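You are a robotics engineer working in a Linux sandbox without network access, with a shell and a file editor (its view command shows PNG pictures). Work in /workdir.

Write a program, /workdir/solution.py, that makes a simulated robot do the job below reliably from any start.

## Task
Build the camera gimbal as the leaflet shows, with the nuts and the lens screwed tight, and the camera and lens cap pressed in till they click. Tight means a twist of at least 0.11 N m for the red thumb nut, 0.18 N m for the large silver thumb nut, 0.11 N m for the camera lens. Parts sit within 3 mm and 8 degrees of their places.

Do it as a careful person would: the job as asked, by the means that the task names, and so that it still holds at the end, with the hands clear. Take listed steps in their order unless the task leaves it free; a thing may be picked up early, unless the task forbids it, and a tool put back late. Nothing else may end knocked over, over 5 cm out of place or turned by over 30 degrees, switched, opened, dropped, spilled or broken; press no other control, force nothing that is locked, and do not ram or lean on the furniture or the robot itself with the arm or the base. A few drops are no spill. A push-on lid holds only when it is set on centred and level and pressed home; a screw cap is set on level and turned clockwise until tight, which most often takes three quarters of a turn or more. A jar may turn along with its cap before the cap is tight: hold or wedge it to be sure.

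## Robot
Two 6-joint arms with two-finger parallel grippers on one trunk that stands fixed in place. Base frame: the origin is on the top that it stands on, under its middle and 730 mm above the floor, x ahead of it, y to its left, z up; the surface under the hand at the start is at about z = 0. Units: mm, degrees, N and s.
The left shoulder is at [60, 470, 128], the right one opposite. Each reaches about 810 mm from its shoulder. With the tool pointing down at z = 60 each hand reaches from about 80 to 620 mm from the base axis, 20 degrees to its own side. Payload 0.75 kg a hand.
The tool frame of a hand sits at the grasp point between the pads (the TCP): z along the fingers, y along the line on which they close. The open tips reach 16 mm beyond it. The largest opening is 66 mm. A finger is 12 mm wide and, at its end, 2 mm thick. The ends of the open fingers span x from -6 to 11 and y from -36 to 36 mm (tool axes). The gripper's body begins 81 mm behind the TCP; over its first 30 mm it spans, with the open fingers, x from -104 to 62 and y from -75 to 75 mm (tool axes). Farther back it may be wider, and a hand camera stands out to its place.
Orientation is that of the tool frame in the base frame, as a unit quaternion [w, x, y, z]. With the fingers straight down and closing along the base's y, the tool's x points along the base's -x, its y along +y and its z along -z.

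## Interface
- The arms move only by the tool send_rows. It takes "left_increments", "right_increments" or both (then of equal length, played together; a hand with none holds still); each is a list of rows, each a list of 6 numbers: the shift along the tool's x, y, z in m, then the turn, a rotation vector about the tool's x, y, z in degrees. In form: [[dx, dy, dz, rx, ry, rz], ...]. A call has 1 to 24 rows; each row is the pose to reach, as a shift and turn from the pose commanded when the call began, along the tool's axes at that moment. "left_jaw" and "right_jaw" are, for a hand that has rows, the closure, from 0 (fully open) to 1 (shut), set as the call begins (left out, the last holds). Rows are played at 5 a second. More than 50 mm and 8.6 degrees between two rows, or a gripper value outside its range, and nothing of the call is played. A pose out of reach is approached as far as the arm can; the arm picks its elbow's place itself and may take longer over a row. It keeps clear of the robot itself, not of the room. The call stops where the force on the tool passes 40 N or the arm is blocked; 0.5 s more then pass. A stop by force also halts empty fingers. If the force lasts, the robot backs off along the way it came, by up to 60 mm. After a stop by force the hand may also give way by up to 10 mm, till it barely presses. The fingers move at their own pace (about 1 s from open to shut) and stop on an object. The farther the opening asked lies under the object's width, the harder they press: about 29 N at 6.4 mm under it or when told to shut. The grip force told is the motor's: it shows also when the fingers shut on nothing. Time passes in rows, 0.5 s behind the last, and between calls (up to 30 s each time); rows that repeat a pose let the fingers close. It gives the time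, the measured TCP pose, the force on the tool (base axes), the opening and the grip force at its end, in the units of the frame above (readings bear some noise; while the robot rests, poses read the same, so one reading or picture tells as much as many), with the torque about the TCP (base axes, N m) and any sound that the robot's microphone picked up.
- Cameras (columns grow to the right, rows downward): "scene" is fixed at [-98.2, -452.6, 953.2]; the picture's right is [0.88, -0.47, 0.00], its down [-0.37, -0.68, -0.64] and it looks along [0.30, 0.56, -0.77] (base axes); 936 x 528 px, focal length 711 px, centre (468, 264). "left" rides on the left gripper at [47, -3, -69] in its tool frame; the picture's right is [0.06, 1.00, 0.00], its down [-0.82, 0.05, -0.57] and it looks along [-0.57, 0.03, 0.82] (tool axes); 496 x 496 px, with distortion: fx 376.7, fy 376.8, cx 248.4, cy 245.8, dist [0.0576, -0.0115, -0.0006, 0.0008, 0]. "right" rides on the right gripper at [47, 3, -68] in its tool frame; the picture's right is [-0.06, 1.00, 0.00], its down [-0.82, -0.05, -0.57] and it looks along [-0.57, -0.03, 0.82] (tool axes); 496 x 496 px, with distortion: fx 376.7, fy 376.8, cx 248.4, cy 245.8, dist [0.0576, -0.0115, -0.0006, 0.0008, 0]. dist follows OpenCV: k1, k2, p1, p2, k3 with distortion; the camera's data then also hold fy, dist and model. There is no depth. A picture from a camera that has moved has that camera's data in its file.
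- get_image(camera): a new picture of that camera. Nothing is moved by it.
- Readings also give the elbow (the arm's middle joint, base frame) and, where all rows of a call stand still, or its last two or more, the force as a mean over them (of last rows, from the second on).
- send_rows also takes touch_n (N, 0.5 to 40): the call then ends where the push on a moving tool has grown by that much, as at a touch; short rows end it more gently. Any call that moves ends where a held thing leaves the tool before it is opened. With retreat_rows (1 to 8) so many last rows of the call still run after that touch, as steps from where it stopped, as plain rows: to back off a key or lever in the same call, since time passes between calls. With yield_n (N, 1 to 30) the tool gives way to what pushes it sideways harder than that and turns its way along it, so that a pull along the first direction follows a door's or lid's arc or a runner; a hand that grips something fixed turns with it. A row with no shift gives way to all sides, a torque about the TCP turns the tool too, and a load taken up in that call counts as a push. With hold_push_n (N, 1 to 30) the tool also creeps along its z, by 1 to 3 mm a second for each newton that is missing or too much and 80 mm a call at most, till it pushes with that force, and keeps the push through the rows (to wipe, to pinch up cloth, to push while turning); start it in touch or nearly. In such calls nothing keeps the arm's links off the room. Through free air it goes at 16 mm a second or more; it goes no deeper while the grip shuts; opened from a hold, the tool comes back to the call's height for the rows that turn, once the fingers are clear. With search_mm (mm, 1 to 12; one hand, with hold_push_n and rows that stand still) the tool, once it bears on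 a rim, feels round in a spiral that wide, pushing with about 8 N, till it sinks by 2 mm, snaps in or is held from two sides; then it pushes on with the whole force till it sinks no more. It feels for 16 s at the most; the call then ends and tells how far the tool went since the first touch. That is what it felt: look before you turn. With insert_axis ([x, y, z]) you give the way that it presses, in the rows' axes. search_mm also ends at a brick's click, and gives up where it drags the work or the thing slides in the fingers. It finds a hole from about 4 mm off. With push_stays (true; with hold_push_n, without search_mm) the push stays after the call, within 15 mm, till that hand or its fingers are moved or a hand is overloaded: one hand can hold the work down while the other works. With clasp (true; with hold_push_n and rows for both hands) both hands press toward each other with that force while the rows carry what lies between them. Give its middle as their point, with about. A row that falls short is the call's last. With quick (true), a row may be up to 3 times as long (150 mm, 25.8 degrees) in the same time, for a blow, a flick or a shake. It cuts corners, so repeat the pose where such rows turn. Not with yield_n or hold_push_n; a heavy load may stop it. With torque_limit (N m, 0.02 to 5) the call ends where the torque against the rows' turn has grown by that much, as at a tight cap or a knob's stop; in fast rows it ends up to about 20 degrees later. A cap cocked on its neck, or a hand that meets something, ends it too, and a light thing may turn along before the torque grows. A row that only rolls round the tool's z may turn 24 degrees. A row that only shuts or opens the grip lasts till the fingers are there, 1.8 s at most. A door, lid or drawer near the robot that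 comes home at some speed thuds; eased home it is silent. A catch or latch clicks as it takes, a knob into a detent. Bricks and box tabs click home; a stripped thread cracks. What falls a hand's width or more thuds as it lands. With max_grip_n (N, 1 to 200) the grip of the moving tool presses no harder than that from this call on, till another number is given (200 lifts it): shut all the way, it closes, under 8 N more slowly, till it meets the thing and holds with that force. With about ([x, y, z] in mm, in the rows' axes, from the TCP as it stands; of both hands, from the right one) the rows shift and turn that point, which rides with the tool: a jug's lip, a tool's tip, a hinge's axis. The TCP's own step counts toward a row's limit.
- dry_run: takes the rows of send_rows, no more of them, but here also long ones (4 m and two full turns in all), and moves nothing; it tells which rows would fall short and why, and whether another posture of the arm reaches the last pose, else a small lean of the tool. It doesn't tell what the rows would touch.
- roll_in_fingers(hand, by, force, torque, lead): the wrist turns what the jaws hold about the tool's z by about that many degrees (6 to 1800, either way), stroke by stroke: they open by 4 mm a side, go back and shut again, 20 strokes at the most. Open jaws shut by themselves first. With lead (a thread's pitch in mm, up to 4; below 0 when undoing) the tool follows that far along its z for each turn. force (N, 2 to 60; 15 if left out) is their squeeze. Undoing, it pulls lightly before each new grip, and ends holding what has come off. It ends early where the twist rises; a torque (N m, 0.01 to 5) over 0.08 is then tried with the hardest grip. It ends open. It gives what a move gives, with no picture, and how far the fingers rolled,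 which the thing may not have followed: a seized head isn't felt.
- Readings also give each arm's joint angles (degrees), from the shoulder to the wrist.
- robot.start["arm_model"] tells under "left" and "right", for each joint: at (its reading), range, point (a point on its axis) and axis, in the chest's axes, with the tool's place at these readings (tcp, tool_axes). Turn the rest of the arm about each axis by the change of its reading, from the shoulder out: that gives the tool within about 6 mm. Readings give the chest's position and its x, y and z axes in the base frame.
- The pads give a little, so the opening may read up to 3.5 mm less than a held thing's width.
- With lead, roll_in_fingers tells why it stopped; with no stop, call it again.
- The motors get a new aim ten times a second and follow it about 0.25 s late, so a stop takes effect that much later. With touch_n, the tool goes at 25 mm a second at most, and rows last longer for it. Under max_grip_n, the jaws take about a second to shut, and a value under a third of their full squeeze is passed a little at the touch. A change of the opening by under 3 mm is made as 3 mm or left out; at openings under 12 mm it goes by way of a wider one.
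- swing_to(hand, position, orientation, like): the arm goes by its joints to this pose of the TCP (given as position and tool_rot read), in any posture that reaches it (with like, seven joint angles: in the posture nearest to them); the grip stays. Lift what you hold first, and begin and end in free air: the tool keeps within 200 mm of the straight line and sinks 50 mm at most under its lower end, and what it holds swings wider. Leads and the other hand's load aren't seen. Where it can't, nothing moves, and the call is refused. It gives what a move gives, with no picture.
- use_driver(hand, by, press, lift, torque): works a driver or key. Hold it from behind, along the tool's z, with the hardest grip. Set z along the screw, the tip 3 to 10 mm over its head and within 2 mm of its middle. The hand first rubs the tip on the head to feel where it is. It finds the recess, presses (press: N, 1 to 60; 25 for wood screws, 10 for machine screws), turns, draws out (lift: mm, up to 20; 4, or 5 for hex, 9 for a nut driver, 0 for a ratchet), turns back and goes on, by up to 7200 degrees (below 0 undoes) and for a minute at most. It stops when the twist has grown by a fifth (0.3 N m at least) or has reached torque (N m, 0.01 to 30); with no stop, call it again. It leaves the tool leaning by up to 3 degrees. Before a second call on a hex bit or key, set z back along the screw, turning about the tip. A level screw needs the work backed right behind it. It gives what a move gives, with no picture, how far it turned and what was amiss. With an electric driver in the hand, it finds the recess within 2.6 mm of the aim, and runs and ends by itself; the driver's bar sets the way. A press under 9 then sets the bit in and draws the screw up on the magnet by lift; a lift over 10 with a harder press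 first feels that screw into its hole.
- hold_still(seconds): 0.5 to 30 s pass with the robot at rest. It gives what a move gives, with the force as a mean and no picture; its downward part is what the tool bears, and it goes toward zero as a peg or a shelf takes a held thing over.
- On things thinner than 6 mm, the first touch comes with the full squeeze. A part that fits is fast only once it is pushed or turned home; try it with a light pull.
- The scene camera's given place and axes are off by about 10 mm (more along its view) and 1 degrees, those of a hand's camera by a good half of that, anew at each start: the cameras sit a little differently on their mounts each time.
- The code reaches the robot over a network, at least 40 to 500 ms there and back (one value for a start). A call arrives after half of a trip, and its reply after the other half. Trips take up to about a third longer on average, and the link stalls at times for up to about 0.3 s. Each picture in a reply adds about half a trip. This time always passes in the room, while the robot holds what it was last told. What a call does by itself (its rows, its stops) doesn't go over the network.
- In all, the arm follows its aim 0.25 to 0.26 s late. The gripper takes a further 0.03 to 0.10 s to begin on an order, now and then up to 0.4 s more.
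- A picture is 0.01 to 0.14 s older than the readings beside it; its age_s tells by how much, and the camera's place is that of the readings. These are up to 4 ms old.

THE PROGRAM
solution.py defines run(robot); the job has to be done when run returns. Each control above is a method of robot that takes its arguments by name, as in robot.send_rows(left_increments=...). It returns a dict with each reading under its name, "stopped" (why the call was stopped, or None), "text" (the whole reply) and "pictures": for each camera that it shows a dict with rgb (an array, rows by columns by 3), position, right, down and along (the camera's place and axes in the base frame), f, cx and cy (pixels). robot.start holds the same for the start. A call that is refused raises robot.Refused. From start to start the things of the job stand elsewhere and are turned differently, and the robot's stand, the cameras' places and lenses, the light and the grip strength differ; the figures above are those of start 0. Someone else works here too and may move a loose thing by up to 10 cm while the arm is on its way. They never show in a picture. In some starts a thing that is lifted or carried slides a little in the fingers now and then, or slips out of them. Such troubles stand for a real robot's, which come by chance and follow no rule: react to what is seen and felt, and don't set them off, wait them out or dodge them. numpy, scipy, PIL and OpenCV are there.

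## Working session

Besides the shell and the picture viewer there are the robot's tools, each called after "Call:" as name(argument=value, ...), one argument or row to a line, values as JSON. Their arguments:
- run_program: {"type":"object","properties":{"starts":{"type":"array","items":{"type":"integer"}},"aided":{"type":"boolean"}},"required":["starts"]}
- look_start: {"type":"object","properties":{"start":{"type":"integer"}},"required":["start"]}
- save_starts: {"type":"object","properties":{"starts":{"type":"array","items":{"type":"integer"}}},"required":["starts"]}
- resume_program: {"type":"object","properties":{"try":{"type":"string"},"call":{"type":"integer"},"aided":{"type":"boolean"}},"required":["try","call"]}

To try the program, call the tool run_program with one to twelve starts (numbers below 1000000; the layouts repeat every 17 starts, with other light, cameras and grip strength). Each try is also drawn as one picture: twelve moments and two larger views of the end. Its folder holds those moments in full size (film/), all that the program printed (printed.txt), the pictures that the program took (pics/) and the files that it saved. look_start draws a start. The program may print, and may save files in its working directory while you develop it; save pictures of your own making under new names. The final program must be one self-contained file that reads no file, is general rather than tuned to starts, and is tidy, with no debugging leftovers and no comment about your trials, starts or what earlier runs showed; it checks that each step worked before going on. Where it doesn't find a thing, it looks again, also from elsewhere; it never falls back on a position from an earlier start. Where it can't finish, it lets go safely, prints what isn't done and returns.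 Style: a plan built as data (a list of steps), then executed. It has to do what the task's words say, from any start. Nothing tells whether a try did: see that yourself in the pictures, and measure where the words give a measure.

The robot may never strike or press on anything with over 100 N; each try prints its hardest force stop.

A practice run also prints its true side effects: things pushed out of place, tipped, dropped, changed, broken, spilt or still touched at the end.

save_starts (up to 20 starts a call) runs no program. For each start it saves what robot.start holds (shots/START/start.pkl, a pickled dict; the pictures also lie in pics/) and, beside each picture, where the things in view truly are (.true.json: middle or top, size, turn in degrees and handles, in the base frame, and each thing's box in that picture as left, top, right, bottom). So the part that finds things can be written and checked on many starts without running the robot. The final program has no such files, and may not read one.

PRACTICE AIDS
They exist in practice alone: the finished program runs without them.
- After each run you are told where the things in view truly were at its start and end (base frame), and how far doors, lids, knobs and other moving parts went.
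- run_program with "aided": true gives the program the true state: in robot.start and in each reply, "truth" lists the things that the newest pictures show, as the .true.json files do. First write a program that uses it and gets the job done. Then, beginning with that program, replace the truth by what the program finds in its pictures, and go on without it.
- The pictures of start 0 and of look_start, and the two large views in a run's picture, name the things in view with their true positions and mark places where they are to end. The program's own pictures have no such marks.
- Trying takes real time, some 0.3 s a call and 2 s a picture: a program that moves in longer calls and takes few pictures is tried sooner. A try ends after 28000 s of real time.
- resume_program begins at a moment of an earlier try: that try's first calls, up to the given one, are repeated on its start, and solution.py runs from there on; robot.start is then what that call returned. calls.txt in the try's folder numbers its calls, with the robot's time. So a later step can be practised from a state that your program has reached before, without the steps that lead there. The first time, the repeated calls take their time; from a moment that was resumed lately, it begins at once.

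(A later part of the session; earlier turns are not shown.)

View /workdir/view/scenes0.png

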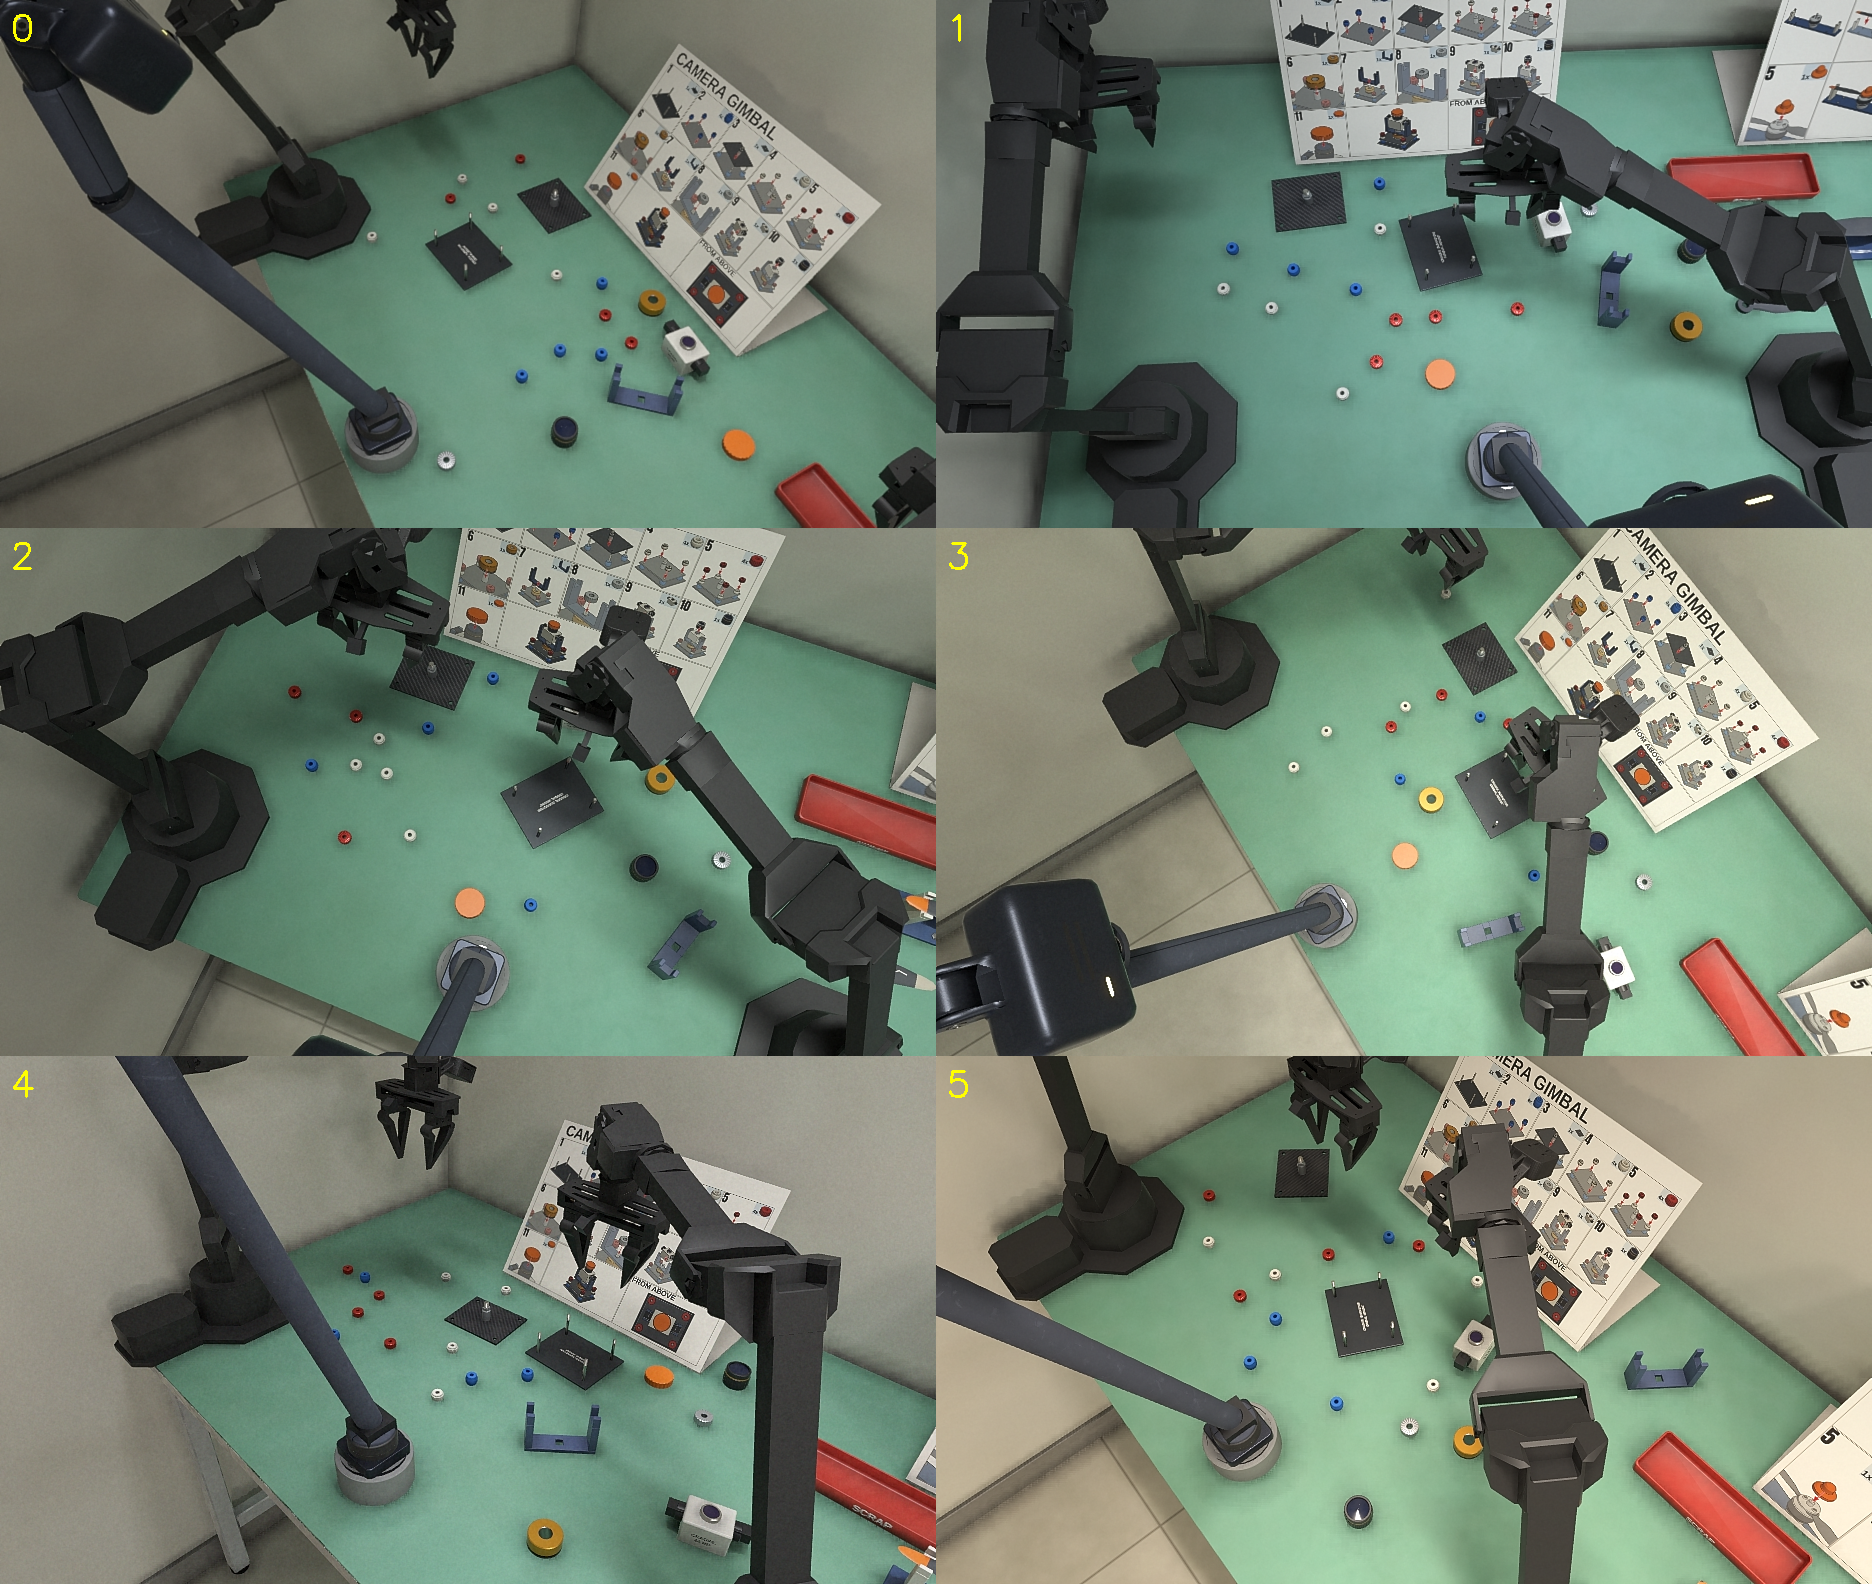

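View /workdir/view/scenes1.png

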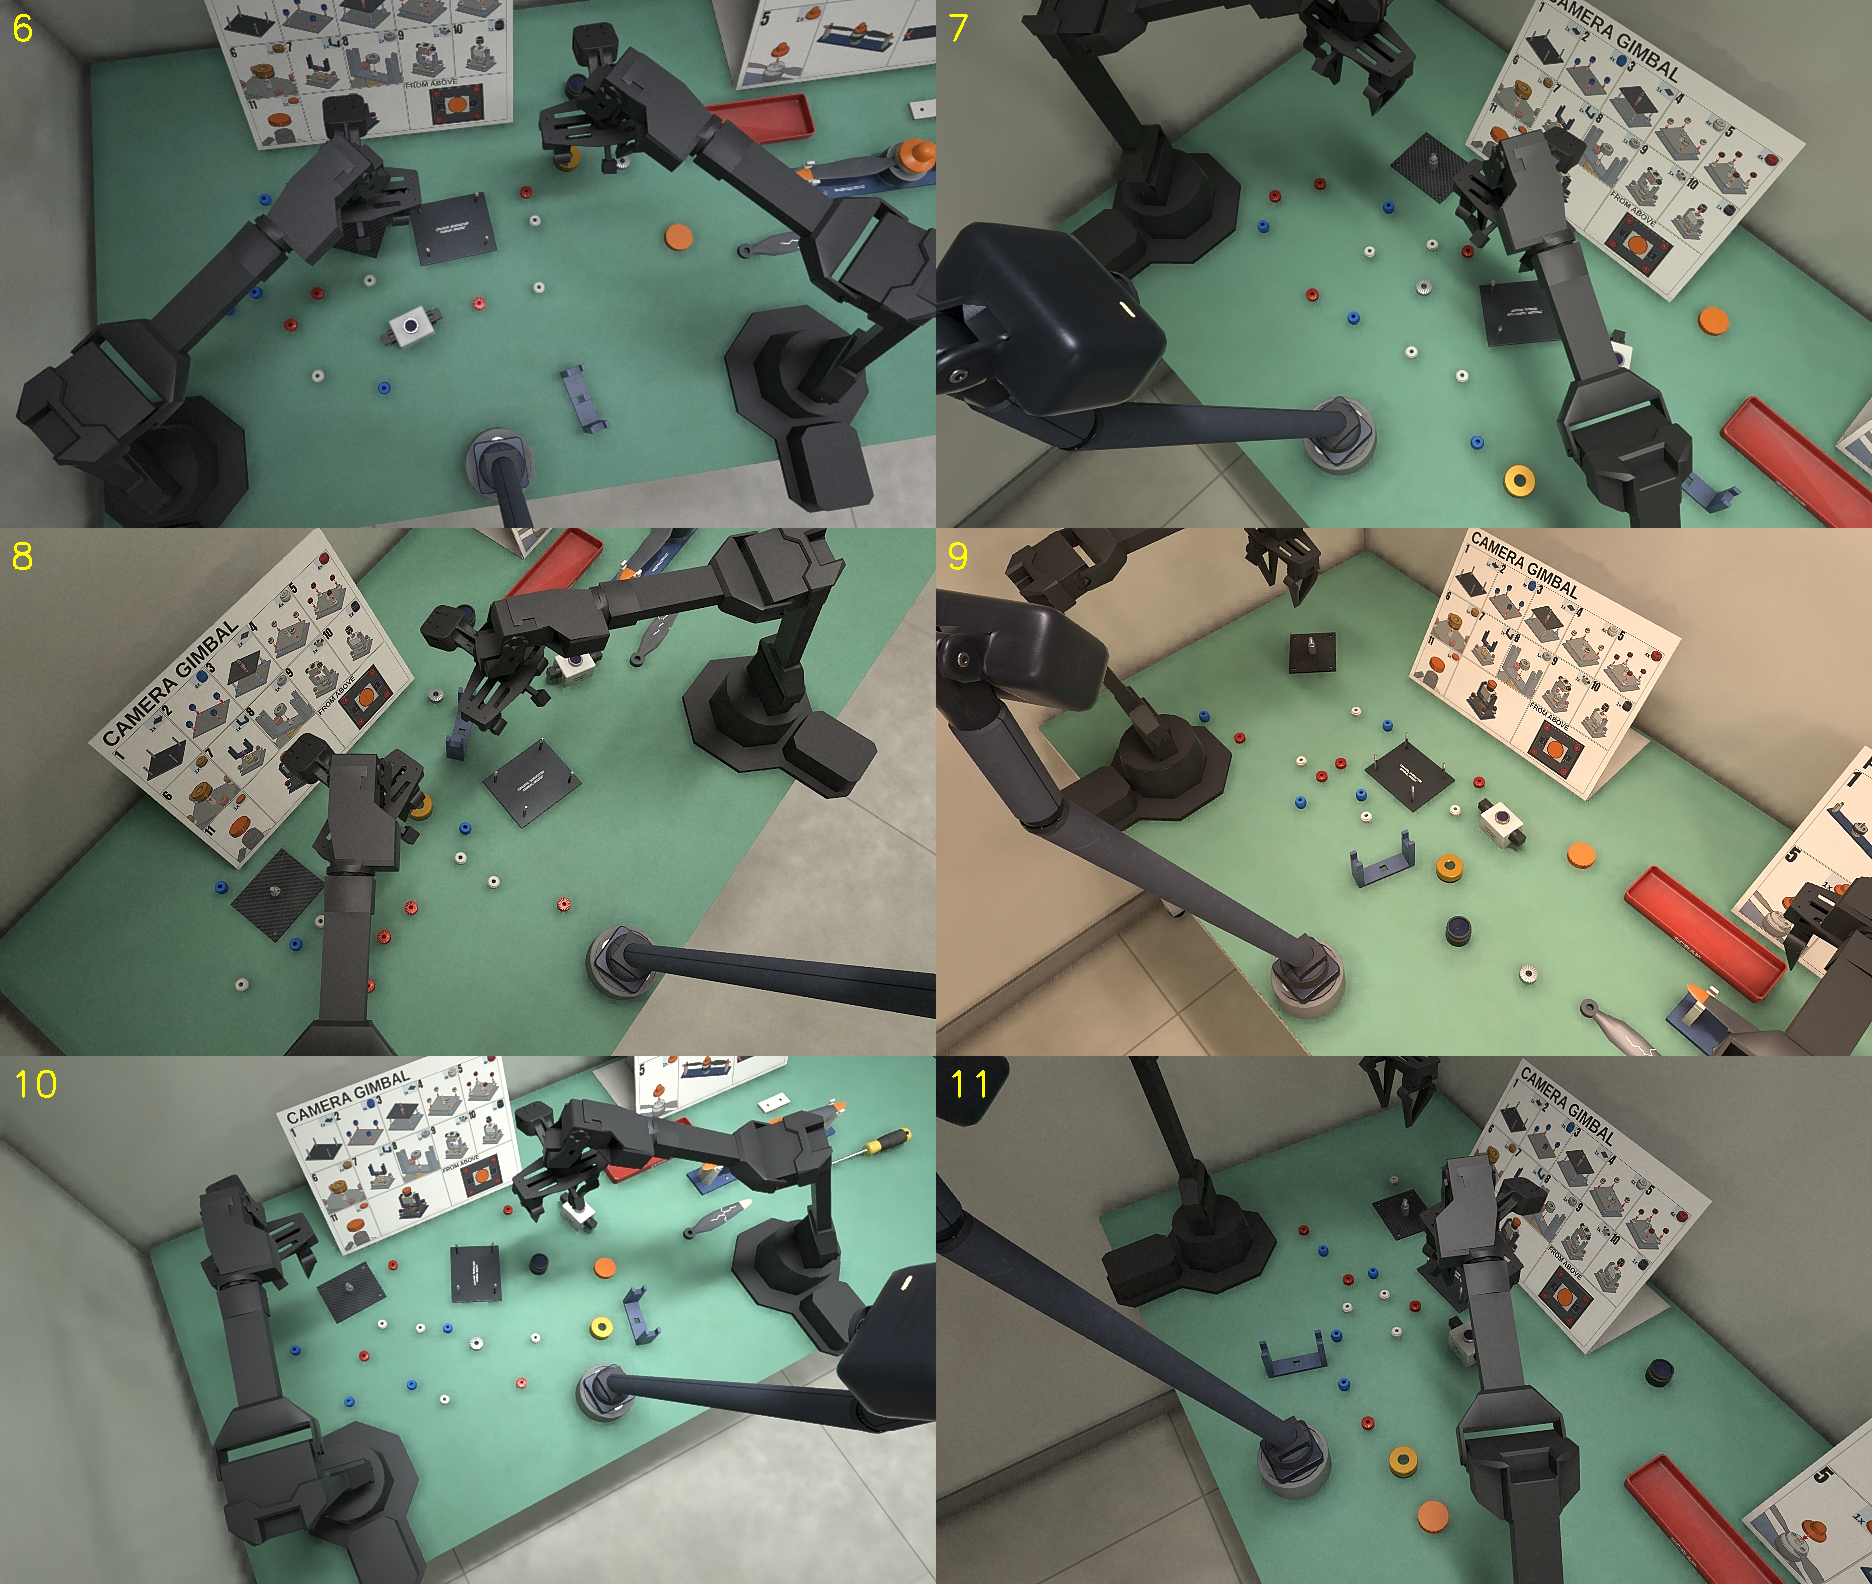

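View /workdir/view/scenes2.png

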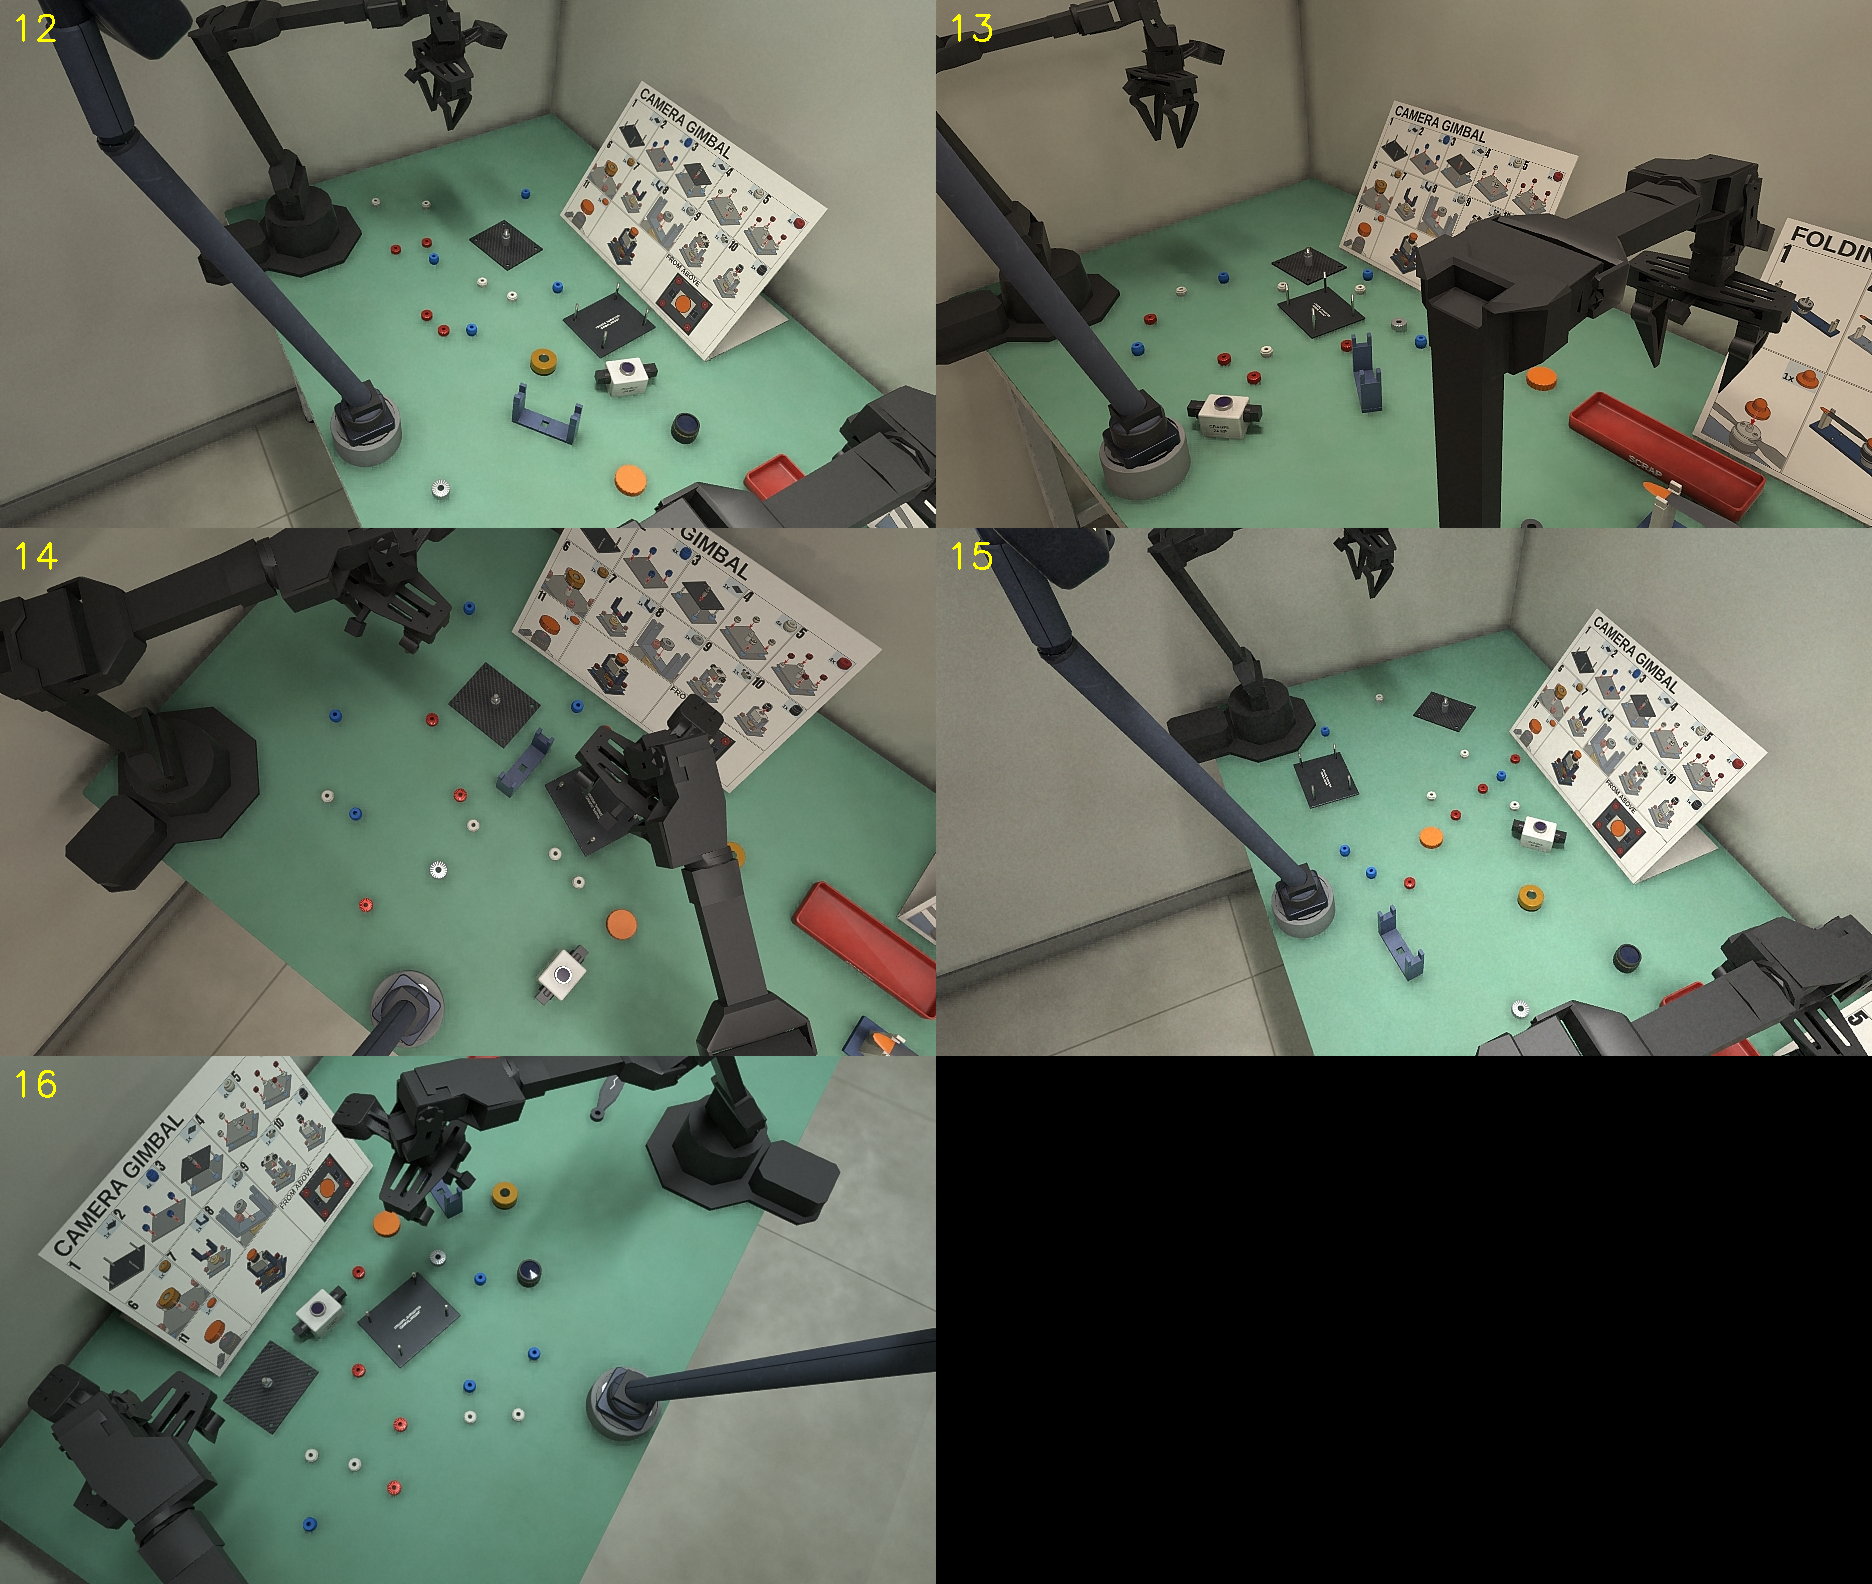

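```bash
cd /workdir; python3 -c "
import pickle, numpy as np, cv2, json
names={}
for s in range(17):
    al={}
    for c in ['scene','left','right']:
        t=json.load(open(f'shots/{s}/pics/000_{c}.true.json'))
        for th in t['things']:
            al[(th['name'],tuple(th['centre']))]=th
    for (n,c),th in al.items():
        names.setdefault(n,[]).append((s,c,th['size'],th['yaw'],th['tilt'],[k for k in th if k not in ('name','centre','size','yaw','tilt','foot_top_z','box')]))
for n,v in names.items():
    C=np.array([x[1] for x in v])
    print(n,len(v),v[0][2],C.min(0),C.max(0),set(x[4] for x in v),v[0][5])
for n in ['gimbal mounting plate','floating plate','gimbal yoke']:
    print(n,[(x[0],x[1][:2],x[3]) for x in names[n]])
def ray(s,u,v):
    p=pickle.load(open(f'shots/{s}/start.pkl','rb'))['pictures']['scene']
    d=p['along']+p['right']*(u-p['cx'])/p['f']+p['down']*(v-p['cy'])/p['f']
    return p['position'],d/np.linalg.norm(d)
def tri(obs):
    A=np.zeros((3,3));b=np.zeros(3)
    for o in obs:
        p,d=ray(*o);M=np.eye(3)-np.outer(d,d);A+=M;b+=M@p
    return np.linalg.solve(A,b)
print(tri([(0,680,44),(8,89,214),(16,39,198),(10,276,57),(12,642,81)]))
print(tri([(0,881,205),(8,324,0),(12,827,209),(14,882,121)]))
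print(tri([(0,585,187),(8,239,340),(16,219,320),(12,561,214),(1,360,163)]))
print(tri([(0,738,355),(8,414,150),(16,372,110),(12,705,360)]))
"
```

```text
gimbal mounting plate 17 [124.0, 100.0, 47.0] [ 128. -150.   24.] [447. 267.  24.] {0} []
tall blue damper 68 [18.0, 18.0, 16.0] [  78. -138.    8.] [536. 534.   8.] {0} []
short white damper 68 [18.0, 18.0, 12.0] [  83. -115.    6.] [484. 501.   6.] {0} []
floating plate 17 [112.0, 92.0, 40.0] [351. 139.  20.] [466. 540.  20.] {0} []
pan motor 16 [42.0, 41.0, 20.0] [  76. -293.   10.] [479.  69.  10.] {0} []
gimbal yoke 17 [96.0, 28.0, 66.0] [  72. -374.   33.] [519. 159.  33.] {0} []
red thumb nut 68 [20.0, 20.0, 12.0] [  73. -110.    6.] [502. 447.   6.] {0} []
large silver thumb nut 1 [26.0, 26.0, 13.0] [438.  11.   7.] [438.  11.   7.] {0} []
gimbal mounting plate [(0, (267.0, 248.0), 96.0), (1, (328.0, 62.0), 13.0), (2, (279.0, -20.0), 140.0), (3, (350.0, 18.0), -94.0), (4, (377.0, -33.0), 89.0), (5, (257.0, 59.0), 63.0), (6, (365.0, 16.0), -86.0), (7, (327.0, -53.0), 141.0), (8, (268.0, -150.0), -104.0), (9, (360.0, 180.0), -90.0), (10, (330.0, 97.0), -25.0), (11, (403.0, 173.0), 94.0), (12, (447.0, 9.0), 4.0), (13, (376.0, 136.0), -99.0), (14, (397.0, -38.0), 66.0), (15, (128.0, 267.0), -92.0), (16, (339.0, 41.0), -106.0)]
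floating plate [(0, (462.0, 280.0), -90.0), (1, (418.0, 267.0), -85.0), (2, (412.0, 230.0), -90.0), (3, (466.0, 242.0), -94.0), (4, (351.0, 139.0), 96.0), (5, (364.0, 364.0), 51.0), (6, (404.0, 163.0), -23.0), (7, (416.0, 229.0), -87.0), (8, (462.0, 230.0), -90.0), (9, (433.0, 540.0), 51.0), (10, (407.0, 337.0), -85.0), (11, (407.0, 365.0), -95.0), (12, (395.0, 269.0), -79.0), (13, (462.0, 280.0), -90.0), (14, (433.0, 177.0), 88.0), (15, (439.0, 357.0), -52.0), (16, (458.0, 235.0), -92.0)]
gimbal yoke [(0, (360.0, -121.0), 138.0), (1, (235.0, -189.0), -12.0), (2, (139.0, -254.0), 160.0), (3, (205.0, -160.0), -17.0), (4, (212.0, -134.0), -48.0), (5, (519.0, -304.0), -38.0), (6, (72.0, -137.0), -167.0), (7, (301.0, -374.0), -89.0), (8, (411.0, -150.0), -64.0), (9, (202.0, 70.0), -17.0), (10, (96.0, -137.0), 164.0), (11, (76.0, 159.0), 162.0), (12, (240.0, -108.0), 127.0), (13, (296.0, -72.0), 57.0), (14, (377.0, 81.0), -2.0), (15, (115.0, -132.0), -84.0), (16, (413.0, -173.0), 151.0)]
[669.17963153 270.37189606 261.77828737]
[ 646.5581805  -157.35524328  293.82949922]
[511.46951404 261.70068756  18.19762686]
[ 517.44870637 -149.93372311   27.52371371]
```

```bash
mkdir -p /workdir/dev; cd /workdir; cat > dev/base.py <<'EOF'
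import numpy as np, cv2, pickle, time
from scipy.spatial.transform import Rotation as Rot

def quat_to_mat(q):
    return Rot.from_quat([q[1], q[2], q[3], q[0]]).as_matrix()

def rz(deg): return Rot.from_euler('z', deg, degrees=True).as_matrix()
def ry(deg): return Rot.from_euler('y', deg, degrees=True).as_matrix()
def rx(deg): return Rot.from_euler('x', deg, degrees=True).as_matrix()
DOWN = np.diag([-1., 1., -1.])

class Arm:
    def __init__(s, robot, side):
        s.robot, s.side = robot, side
        s.take(robot.start)
        s.cp, s.cR = s.p.copy(), s.R.copy()
        s.n = 0
    def take(s, r):
        s.last = r
        s.p = np.array(r[s.side + '_position'], float)
        s.R = quat_to_mat(r[s.side + '_tool_rot'])
        s.w = r[s.side + '_width']
        s.F = np.array(r[s.side + '_force'], float)
        return r
    def rows(s, p, R, step=30., astep=7., hold=0):
        d = s.cR.T @ (np.array(p, float) - s.cp)
        rv = Rot.from_matrix(s.cR.T @ R).as_rotvec(degrees=True)
        n = int(max(1, np.ceil(np.linalg.norm(d) / step), np.ceil(np.linalg.norm(rv) / astep)))
        rows = [list(np.r_[d * k / n / 1000, rv * k / n]) for k in range(1, n + 1)]
        return rows + [rows[-1]] * hold
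    def go(s, p, R=None, jaw=None, step=30., astep=7., hold=0, **kw):
        R = s.cR if R is None else R
        while True:
            rows = s.rows(p, R, step, astep, hold)
            more = len(rows) > 24
            rows = rows[:24]
            a = {s.side + '_increments': [[float(x) for x in r] for r in rows]}
            if jaw is not None: a[s.side + '_jaw'] = jaw
            r = s.take(s.robot.send_rows(**a, **kw))
            s.cp = s.cp + s.cR @ np.array(rows[-1][:3]) * 1000
            s.cR = s.cR @ Rot.from_rotvec(rows[-1][3:], degrees=True).as_matrix()
            if r['stopped'] or not more: return r
    def look(s):
        return s.robot.get_image(camera=s.side)['pictures'][s.side]
EOF
cat > dev/e1.py <<'EOF'
def run(robot):
    L = Arm(robot, 'left')
    log=[]
    n = np.array([-0.88, 0, 0.475]); up = np.array([0.475, 0, 0.88])
    R = ry(-27) @ DOWN
    first=True
    for h, ys in ((190, (190, 60, -70)), (85, (-70, 60, 190))):
        for y in ys:
            c = np.array([515, y, 15.]) + up * h + n * 175
            r = L.go(c - R @ np.array([47, -3, -69.]), R, hold=2)
            if first: print(r['text']); print(r.keys()); print(r.get('pictures',{}).keys())
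            t=robot.get_image(camera='left')
            if first: print(t['text']); print(t.keys()); first=False
            print(L.cp.round(1), L.p, r['stopped'], r['clock'])
    print(robot.dry_run(left_increments=[[0.1,0,0,0,0,0]]))
EOF
cat dev/base.py dev/e1.py > solution.py
```

```text
(no output)
```

Call:
run_program(
  starts=[0],
  aided=true,
)

```text
start 0: the program ran to its end; ended at 16 s after 13 calls; force stops 0; side effects: none; picture: runs/003_start0/film.png
truly, at the start (base frame, mm): gimbal mounting plate middle [267.0, 248.0, 24.0], turned 96.0 degrees; tall blue damper middle [299.0, 5.0, 8.0], turned 125.0 degrees; short white damper middle [357.0, 322.0, 6.0], turned 93.0 degrees; tall blue damper middle [224.0, -6.0, 8.0], turned -95.0 degrees; short white damper middle [136.0, 360.0, 6.0], turned -109.0 degrees; tall blue damper middle [351.0, -31.0, 8.0], turned 71.0 degrees; short white damper middle [375.0, 134.0, 6.0], turned 172.0 degrees; tall blue damper middle [431.0, 83.0, 8.0], turned 125.0 degrees; short white damper middle [343.0, 415.0, 6.0], turned 126.0 degrees; floating plate middle [462.0, 280.0, 20.0], turned -90.0 degrees; pan motor middle [479.0, 11.0, 10.0], turned -144.0 degrees; gimbal yoke middle [360.0, -121.0, 33.0], turned 138.0 degrees; red thumb nut middle [300.0, 379.0, 6.0], turned 64.0 degrees; red thumb nut middle [400.0, 28.0, 6.0], turned -59.0 degrees; red thumb nut middle [405.0, -35.0, 6.0], turned 101.0 degrees; red thumb nut middle [468.0, 411.0, 6.0], turned -3.0 degrees
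truly, at the end (base frame, mm): gimbal mounting plate middle [267.0, 248.0, 24.0], turned 96.0 degrees; tall blue damper middle [299.0, 5.0, 8.0], turned 125.0 degrees; short white damper middle [357.0, 322.0, 6.0], turned 93.0 degrees; tall blue damper middle [224.0, -6.0, 8.0], turned -95.0 degrees; short white damper middle [136.0, 360.0, 6.0], turned -109.0 degrees; tall blue damper middle [351.0, -31.0, 8.0], turned 71.0 degrees; short white damper middle [375.0, 134.0, 6.0], turned 172.0 degrees; tall blue damper middle [431.0, 83.0, 8.0], turned 125.0 degrees; short white damper middle [343.0, 415.0, 6.0], turned 126.0 degrees; floating plate middle [462.0, 280.0, 20.0], turned -90.0 degrees; pan motor middle [479.0, 11.0, 10.0], turned -144.0 degrees; gimbal yoke middle [360.0, -121.0, 33.0], turned 138.0 degrees; red thumb nut middle [300.0, 379.0, 6.0], turned 64.0 degrees; red thumb nut middle [400.0, 28.0, 6.0], turned -59.0 degrees; red thumb nut middle [405.0, -35.0, 6.0], turned 101.0 degrees; red thumb nut middle [468.0, 411.0, 6.0], turned -3.0 degrees
3
[474.6 -67.  132.8] [476.2  85.5 109.4] None 9.9
[474.6  63.  132.8] [474.8 214.4 117.1] None 12.5
[474.6 193.  132.8] [475.6 341.9 121.5] None 15.2
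{'stopped': None, 'text': 'every row is in reach', 'every row is in reach': '', 'truth': [{'name': 'gimbal mounting plate', 'centre': [267.0, 248.0, 24.0], 'size': [124.0, 100.0, 47.0], 'yaw': 96.0, 'tilt': 0, 'foot_top_z': [0.0, 47.0]}, {'name': 'tall blue damper', 'centre': [299.0, 5.0, 8.0], 'size': [18.0, 18.0, 16.0], 'yaw': 125.0, 'tilt': 0, 'foot_top_z': [0.0, 16.0]}, {'name': 'short white damper', 'centre': [357.0, 322.0, 6.0], 'size': [18.0, 18.0, 12.0], 'yaw': 93.0, 'tilt': 0, 'foot_top_z': [0.0, 12.0]}, {'name': 'tall blue damper', 'centre': [224.0, -6.0, 8.0], 'size': [18.0, 18.0, 16.0], 'yaw': -95.0, 'tilt': 0, 'foot_top_z': [0.0, 16.0]}, {'name': 'short white damper', 'centre': [136.0, 360.0, 6.0], 'size': [18.0, 18.0, 12.0], 'yaw': -109.0, 'tilt': 0, 'foot_top_z': [0.0, 12.0]}, {'name': 'tall blue damper', 'centre': [351.0, -31.0, 8.0], 'size': [18.0, 18.0, 16.0], 'yaw': 71.0, 'tilt': 0, 'foot_top_z': [0.0, 16.0]}, {'name': 'short white damper', 'centre': [375.0, 134.0, 6.0], 'size': [18.0, 18.0, 12.0], 'yaw': 172.0, 'tilt': 0, 'foot_top_z': [0.0, 12.0]}, {'name': 'tall blue damper', 'centre': [431.0, 83.0, 8.0], 'size': [18.0, 18.0, 16.0], 'yaw': 125.0, 'tilt': 0, 'foot_top_z': [0.0, 16.0]}, {'name': 'short white damper', 'centre': [343.0, 415.0, 6.0], 'size': [18.0, 18.0, 12.0], 'yaw': 126.0, 'tilt': 0, 'foot_top_z': [0.0, 12.0]}, {'name': 'floating plate', 'centre': [462.0, 280.0, 20.0], 'size': [112.0, 92.0, 40.0], 'yaw': -90.0, 'tilt': 0, 'foot_top_z': [0.0, 40.0]}, {'name': 'pan motor', 'centre': [479.0, 11.0, 10.0], 'size': [42.0, 41.0, 20.0], 'yaw': -144.0, 'tilt': 0, 'foot_top_z': [0.0, 20.0]}, {'name': 'gimbal yoke', 'centre': [360.0, -121.0, 33.0], 'size': [96.0, 28.0, 66.0], 'yaw': 138.0, 'tilt': 0, 'foot_top_z': [0.0, 66.0]}, {'name': 'red thumb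 nut', 'centre': [300.0, 379.0, 6.0], 'size': [20.0, 20.0, 12.0], 'yaw': 64.0, 'tilt': 0, 'foot_top_z': [0.0, 12.0]}, {'name': 'red thumb nut', 'centre': [400.0, 28.0, 6.0], 'size': [20.0, 20.0, 12.0], 'yaw': -59.0, 'tilt': 0, 'foot_top_z': [0.0, 12.0]}, {'name': 'red thumb nut', 'centre': [405.0, -35.0, 6.0], 'size': [20.0, 20.0, 12.0], 'yaw': 101.0, 'tilt': 0, 'foot_top_z': [0.0, 12.0]}, {'name': 'red thumb nut', 'centre': [468.0, 411.0, 6.0], 'size': [20.0, 20.0, 12.0], 'yaw': -3.0, 'tilt': 0, 'foot_top_z': [0.0, 12.0]}], 'pictures': {}}
```

```bash
cd /workdir; ls -R runs/003_start0 | head -60; cat runs/003_start0/printed.txt | cut -c1-300 | head -70; cat runs/003_start0/calls.txt | cut -c1-200
```

```text
runs/003_start0:
calls.txt
film
film.png
pics
printed.txt
solution.py

runs/003_start0/film:
00_0s.png
01_0s.png
02_6s.png
03_6s.png
04_6s.png
05_6s.png
06_13s.png
07_13s.png
08_13s.png
09_13s.png
10_16s.png
11_16s.png

runs/003_start0/pics:
000_left.json
000_left.png
000_right.json
000_right.png
000_scene.json
000_scene.png
002_left.json
002_left.png
005_left.json
005_left.png
007_left.json
007_left.png
009_left.json
009_left.png
012_left.json
012_left.png
014_left.json
014_left.png
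clock: 3.7
left_position: [524.6, 194.7, 224.0]
left_tool_rot: [0.229, -0.001, 0.973, 0.005]
left_force: [-4.1, 3.1, -2.2]
left_mean force: [-3.49, 2.82, -1.59]
left_moment: [-0.03, 0.02, -0.02]
left_width: 66.1
left_grasp_force: 0.0
left_joint angles: [36.5, 21.9, 0.0, 64.5, -16.6, 72.7, 38.5]
left_elbow: [195.1, 371.2, 384.1]
right_position: [395.7, -469.3, 204.6]
right_tool_rot: [-0.004, 0.0, 1.0, 0.001]
right_force: [0.3, 0.0, 0.2]
right_mean force: [0.45, 0.11, 0.19]
right_moment: [0.0, 0.09, 0.04]
right_width: 66.1
right_grasp_force: 0.0
right_joint angles: [0.1, -3.9, 0.0, 99.1, 0.1, 85.4, 0.0]
right_elbow: [99.0, -470.1, 430.9]
left joints allow a turn about the tool's z of: [210.0, -130.0]
chest position: [-0.2, -0.0, 127.9]
chest axes: [[1.0, 0.0, 0.0], [0.0, 1.0, 0.0], [0.0, 0.0, 1.0]]
dict_keys(['stopped', 'text', 'clock', 'left_position', 'left_tool_rot', 'left_force', 'left_mean force', 'left_moment', 'left_width', 'left_grasp_force', 'left_joint angles', 'left_elbow', 'right_position', 'right_tool_rot', 'right_force', 'right_mean force', 'right_moment', 'right_width', 'right_g
dict_keys([])
taken
dict_keys(['stopped', 'text', 'taken', 'truth', 'pictures'])
[524.5 193.  225.2] [524.6 194.7 224. ] None 3.7
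[524.5  63.  225.2] [527.2  84.5 221.6] None 6.0
[524.5 -67.  225.2] [526.3  83.1 221.2] None 7.3
[474.6 -67.  132.8] [476.2  85.5 109.4] None 9.9
[474.6  63.  132.8] [474.8 214.4 117.1] None 12.5
[474.6 193.  132.8] [475.6 341.9 121.5] None 15.2
{'stopped': None, 'text': 'every row is in reach', 'every row is in reach': '', 'truth': [{'name': 'gimbal mounting plate', 'centre': [267.0, 248.0, 24.0], 'size': [124.0, 100.0, 47.0], 'yaw': 96.0, 'tilt': 0, 'foot_top_z': [0.0, 47.0]}, {'name': 'tall blue damper', 'centre': [299.0, 5.0, 8.0], 'siz
1 3.7 s send_rows
2 4.0 s get_image
3 6.0 s send_rows
4 6.2 s get_image
5 7.3 s send_rows
6 7.6 s get_image
7 9.9 s send_rows
8 10.2 s get_image
9 12.5 s send_rows
10 12.8 s get_image
11 15.2 s send_rows
12 15.5 s get_image
13 15.8 s dry_run
```

```bash
cd /workdir; python3 -c "
import cv2,numpy as np
ims=[cv2.rotate(cv2.imread(f'runs/003_start0/pics/{n}_left.png'),cv2.ROTATE_180) for n in ['002','005','012','009']]
cv2.imwrite('view/a.png',cv2.resize(np.vstack([np.hstack(ims[:2]),np.hstack(ims[2:])]),None,fx=1.6,fy=1.6,interpolation=cv2.INTER_CUBIC))
"
```

```text
(no output)
```

View /workdir/view/a.png

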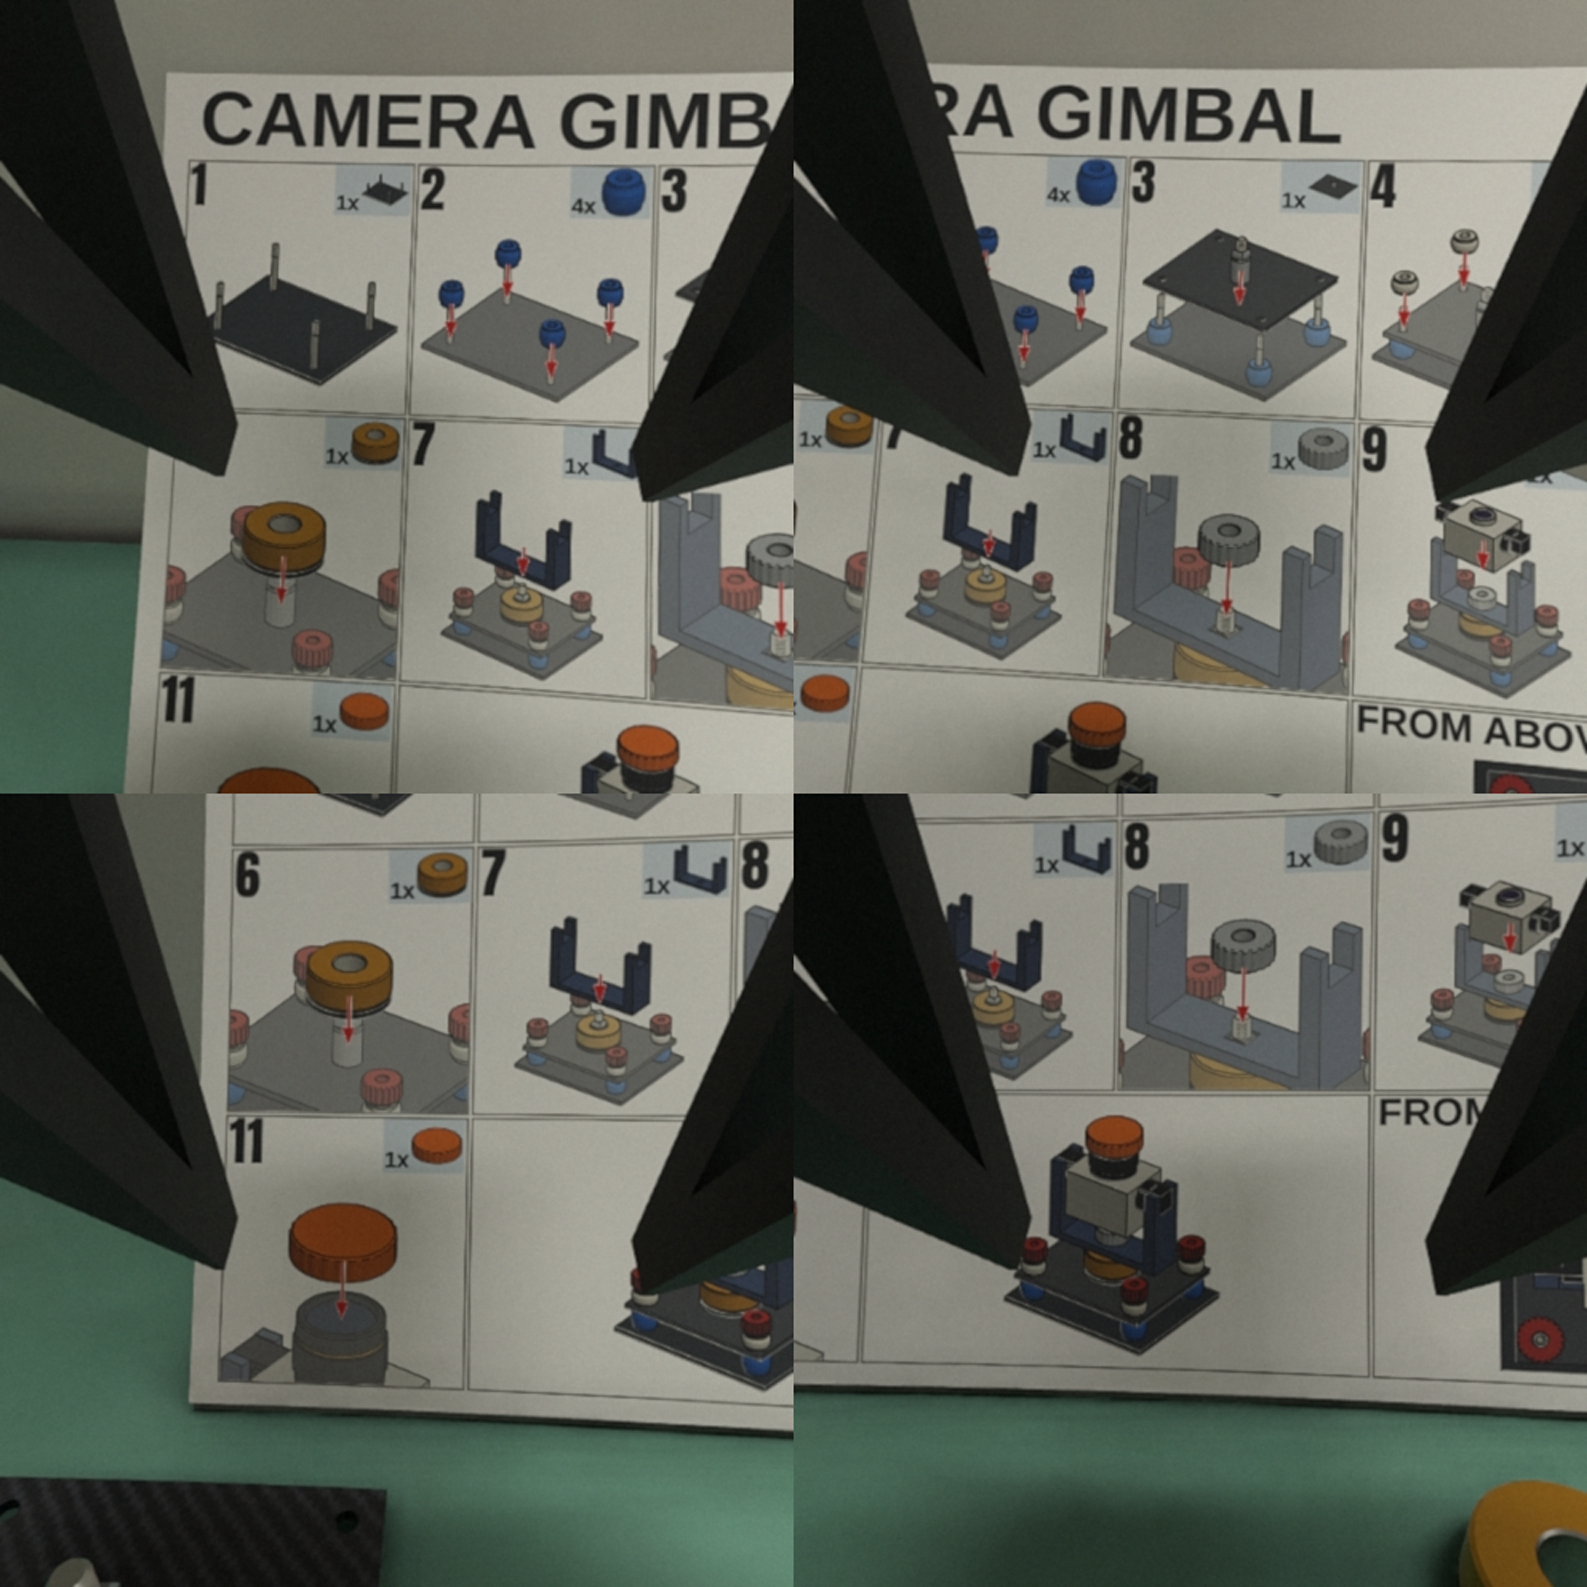

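```bash
cd /workdir; cat > dev/e2.py <<'EOF'
def run(robot):
    L = Arm(robot, 'left'); Rr = Arm(robot,'right')
    n = np.array([-0.88, 0, 0.475]); up = np.array([0.475, 0, 0.88])
    R = rz(15)@ry(-27) @ DOWN
    log=[]
    def shot(A,tag):
        p=A.look(); log.append(dict(tag=tag,side=A.side,pic=p,p=A.p,R=A.R,w=A.w,q=A.last[A.side+'_joint angles'],cp=A.cp,cR=A.cR)); print(len(log)-1,tag,A.cp.round(1),A.p)
    def view(A,target,R,dist,tag):
        al=R@np.array([-0.57,0,0.82])
        c=np.array(target,float)-al*dist
        A.go(c-R@np.array([47,0,-69.]),R,hold=2); shot(A,tag)
    Rr.go([380,-300,250],R)
    for h,y in ((200,-70),(70,-70)):
        view(Rr,np.array([515, y, 15.]) + up * h,R,175,'leaf')
    Rr.go([330,-200,200],DOWN)
    p=robot.start['pictures']['scene']
    def bp(u,v,z):
        d=p['along']+p['right']*(u-p['cx'])/p['f']+p['down']*(v-p['cy'])/p['f']
        return p['position']+d*(z-p['position'][2])/d[2]
    T={'cam':bp(686,348,25),'lens':bp(565,432,15),'cap':bp(739,444,8),'silver':bp(446,460,8),'yoke':[360,-121,35]}
    print(T)
    for k,t in T.items():
        t=np.array(t,float)
        for yaw in ((0,90) if k!='silver' else (60,120)):
            Rk=rz(yaw)@DOWN
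            Rr.go(np.r_[t[:2],150],Rk)
            view(Rr,t,Rk,135 if k!='yoke' else 170,k)
            Rr.go(np.r_[t[:2],150],Rk)
    Rr.go([300,-400,250],DOWN)
    T={'base':[267,248,25],'float':[462,280,20],'white':[357,322,6],'red':[300,379,6],'blue':[299,5,8],'motor':[431,83,8]}
    for k,t in T.items():
        t=np.array(t,float)
        for yaw in (0,-70):
            Rk=rz(yaw)@DOWN
            L.go(np.r_[t[:2]-[20,0],130],Rk)
            view(L,t,Rk,170 if k in('base','float') else 115,k)
            L.go(np.r_[t[:2]-[20,0],130],Rk)
    pickle.dump(log,open('log.pkl','wb'))
EOF
cat dev/base.py dev/e2.py > solution.py
```

```text
(no output)
```

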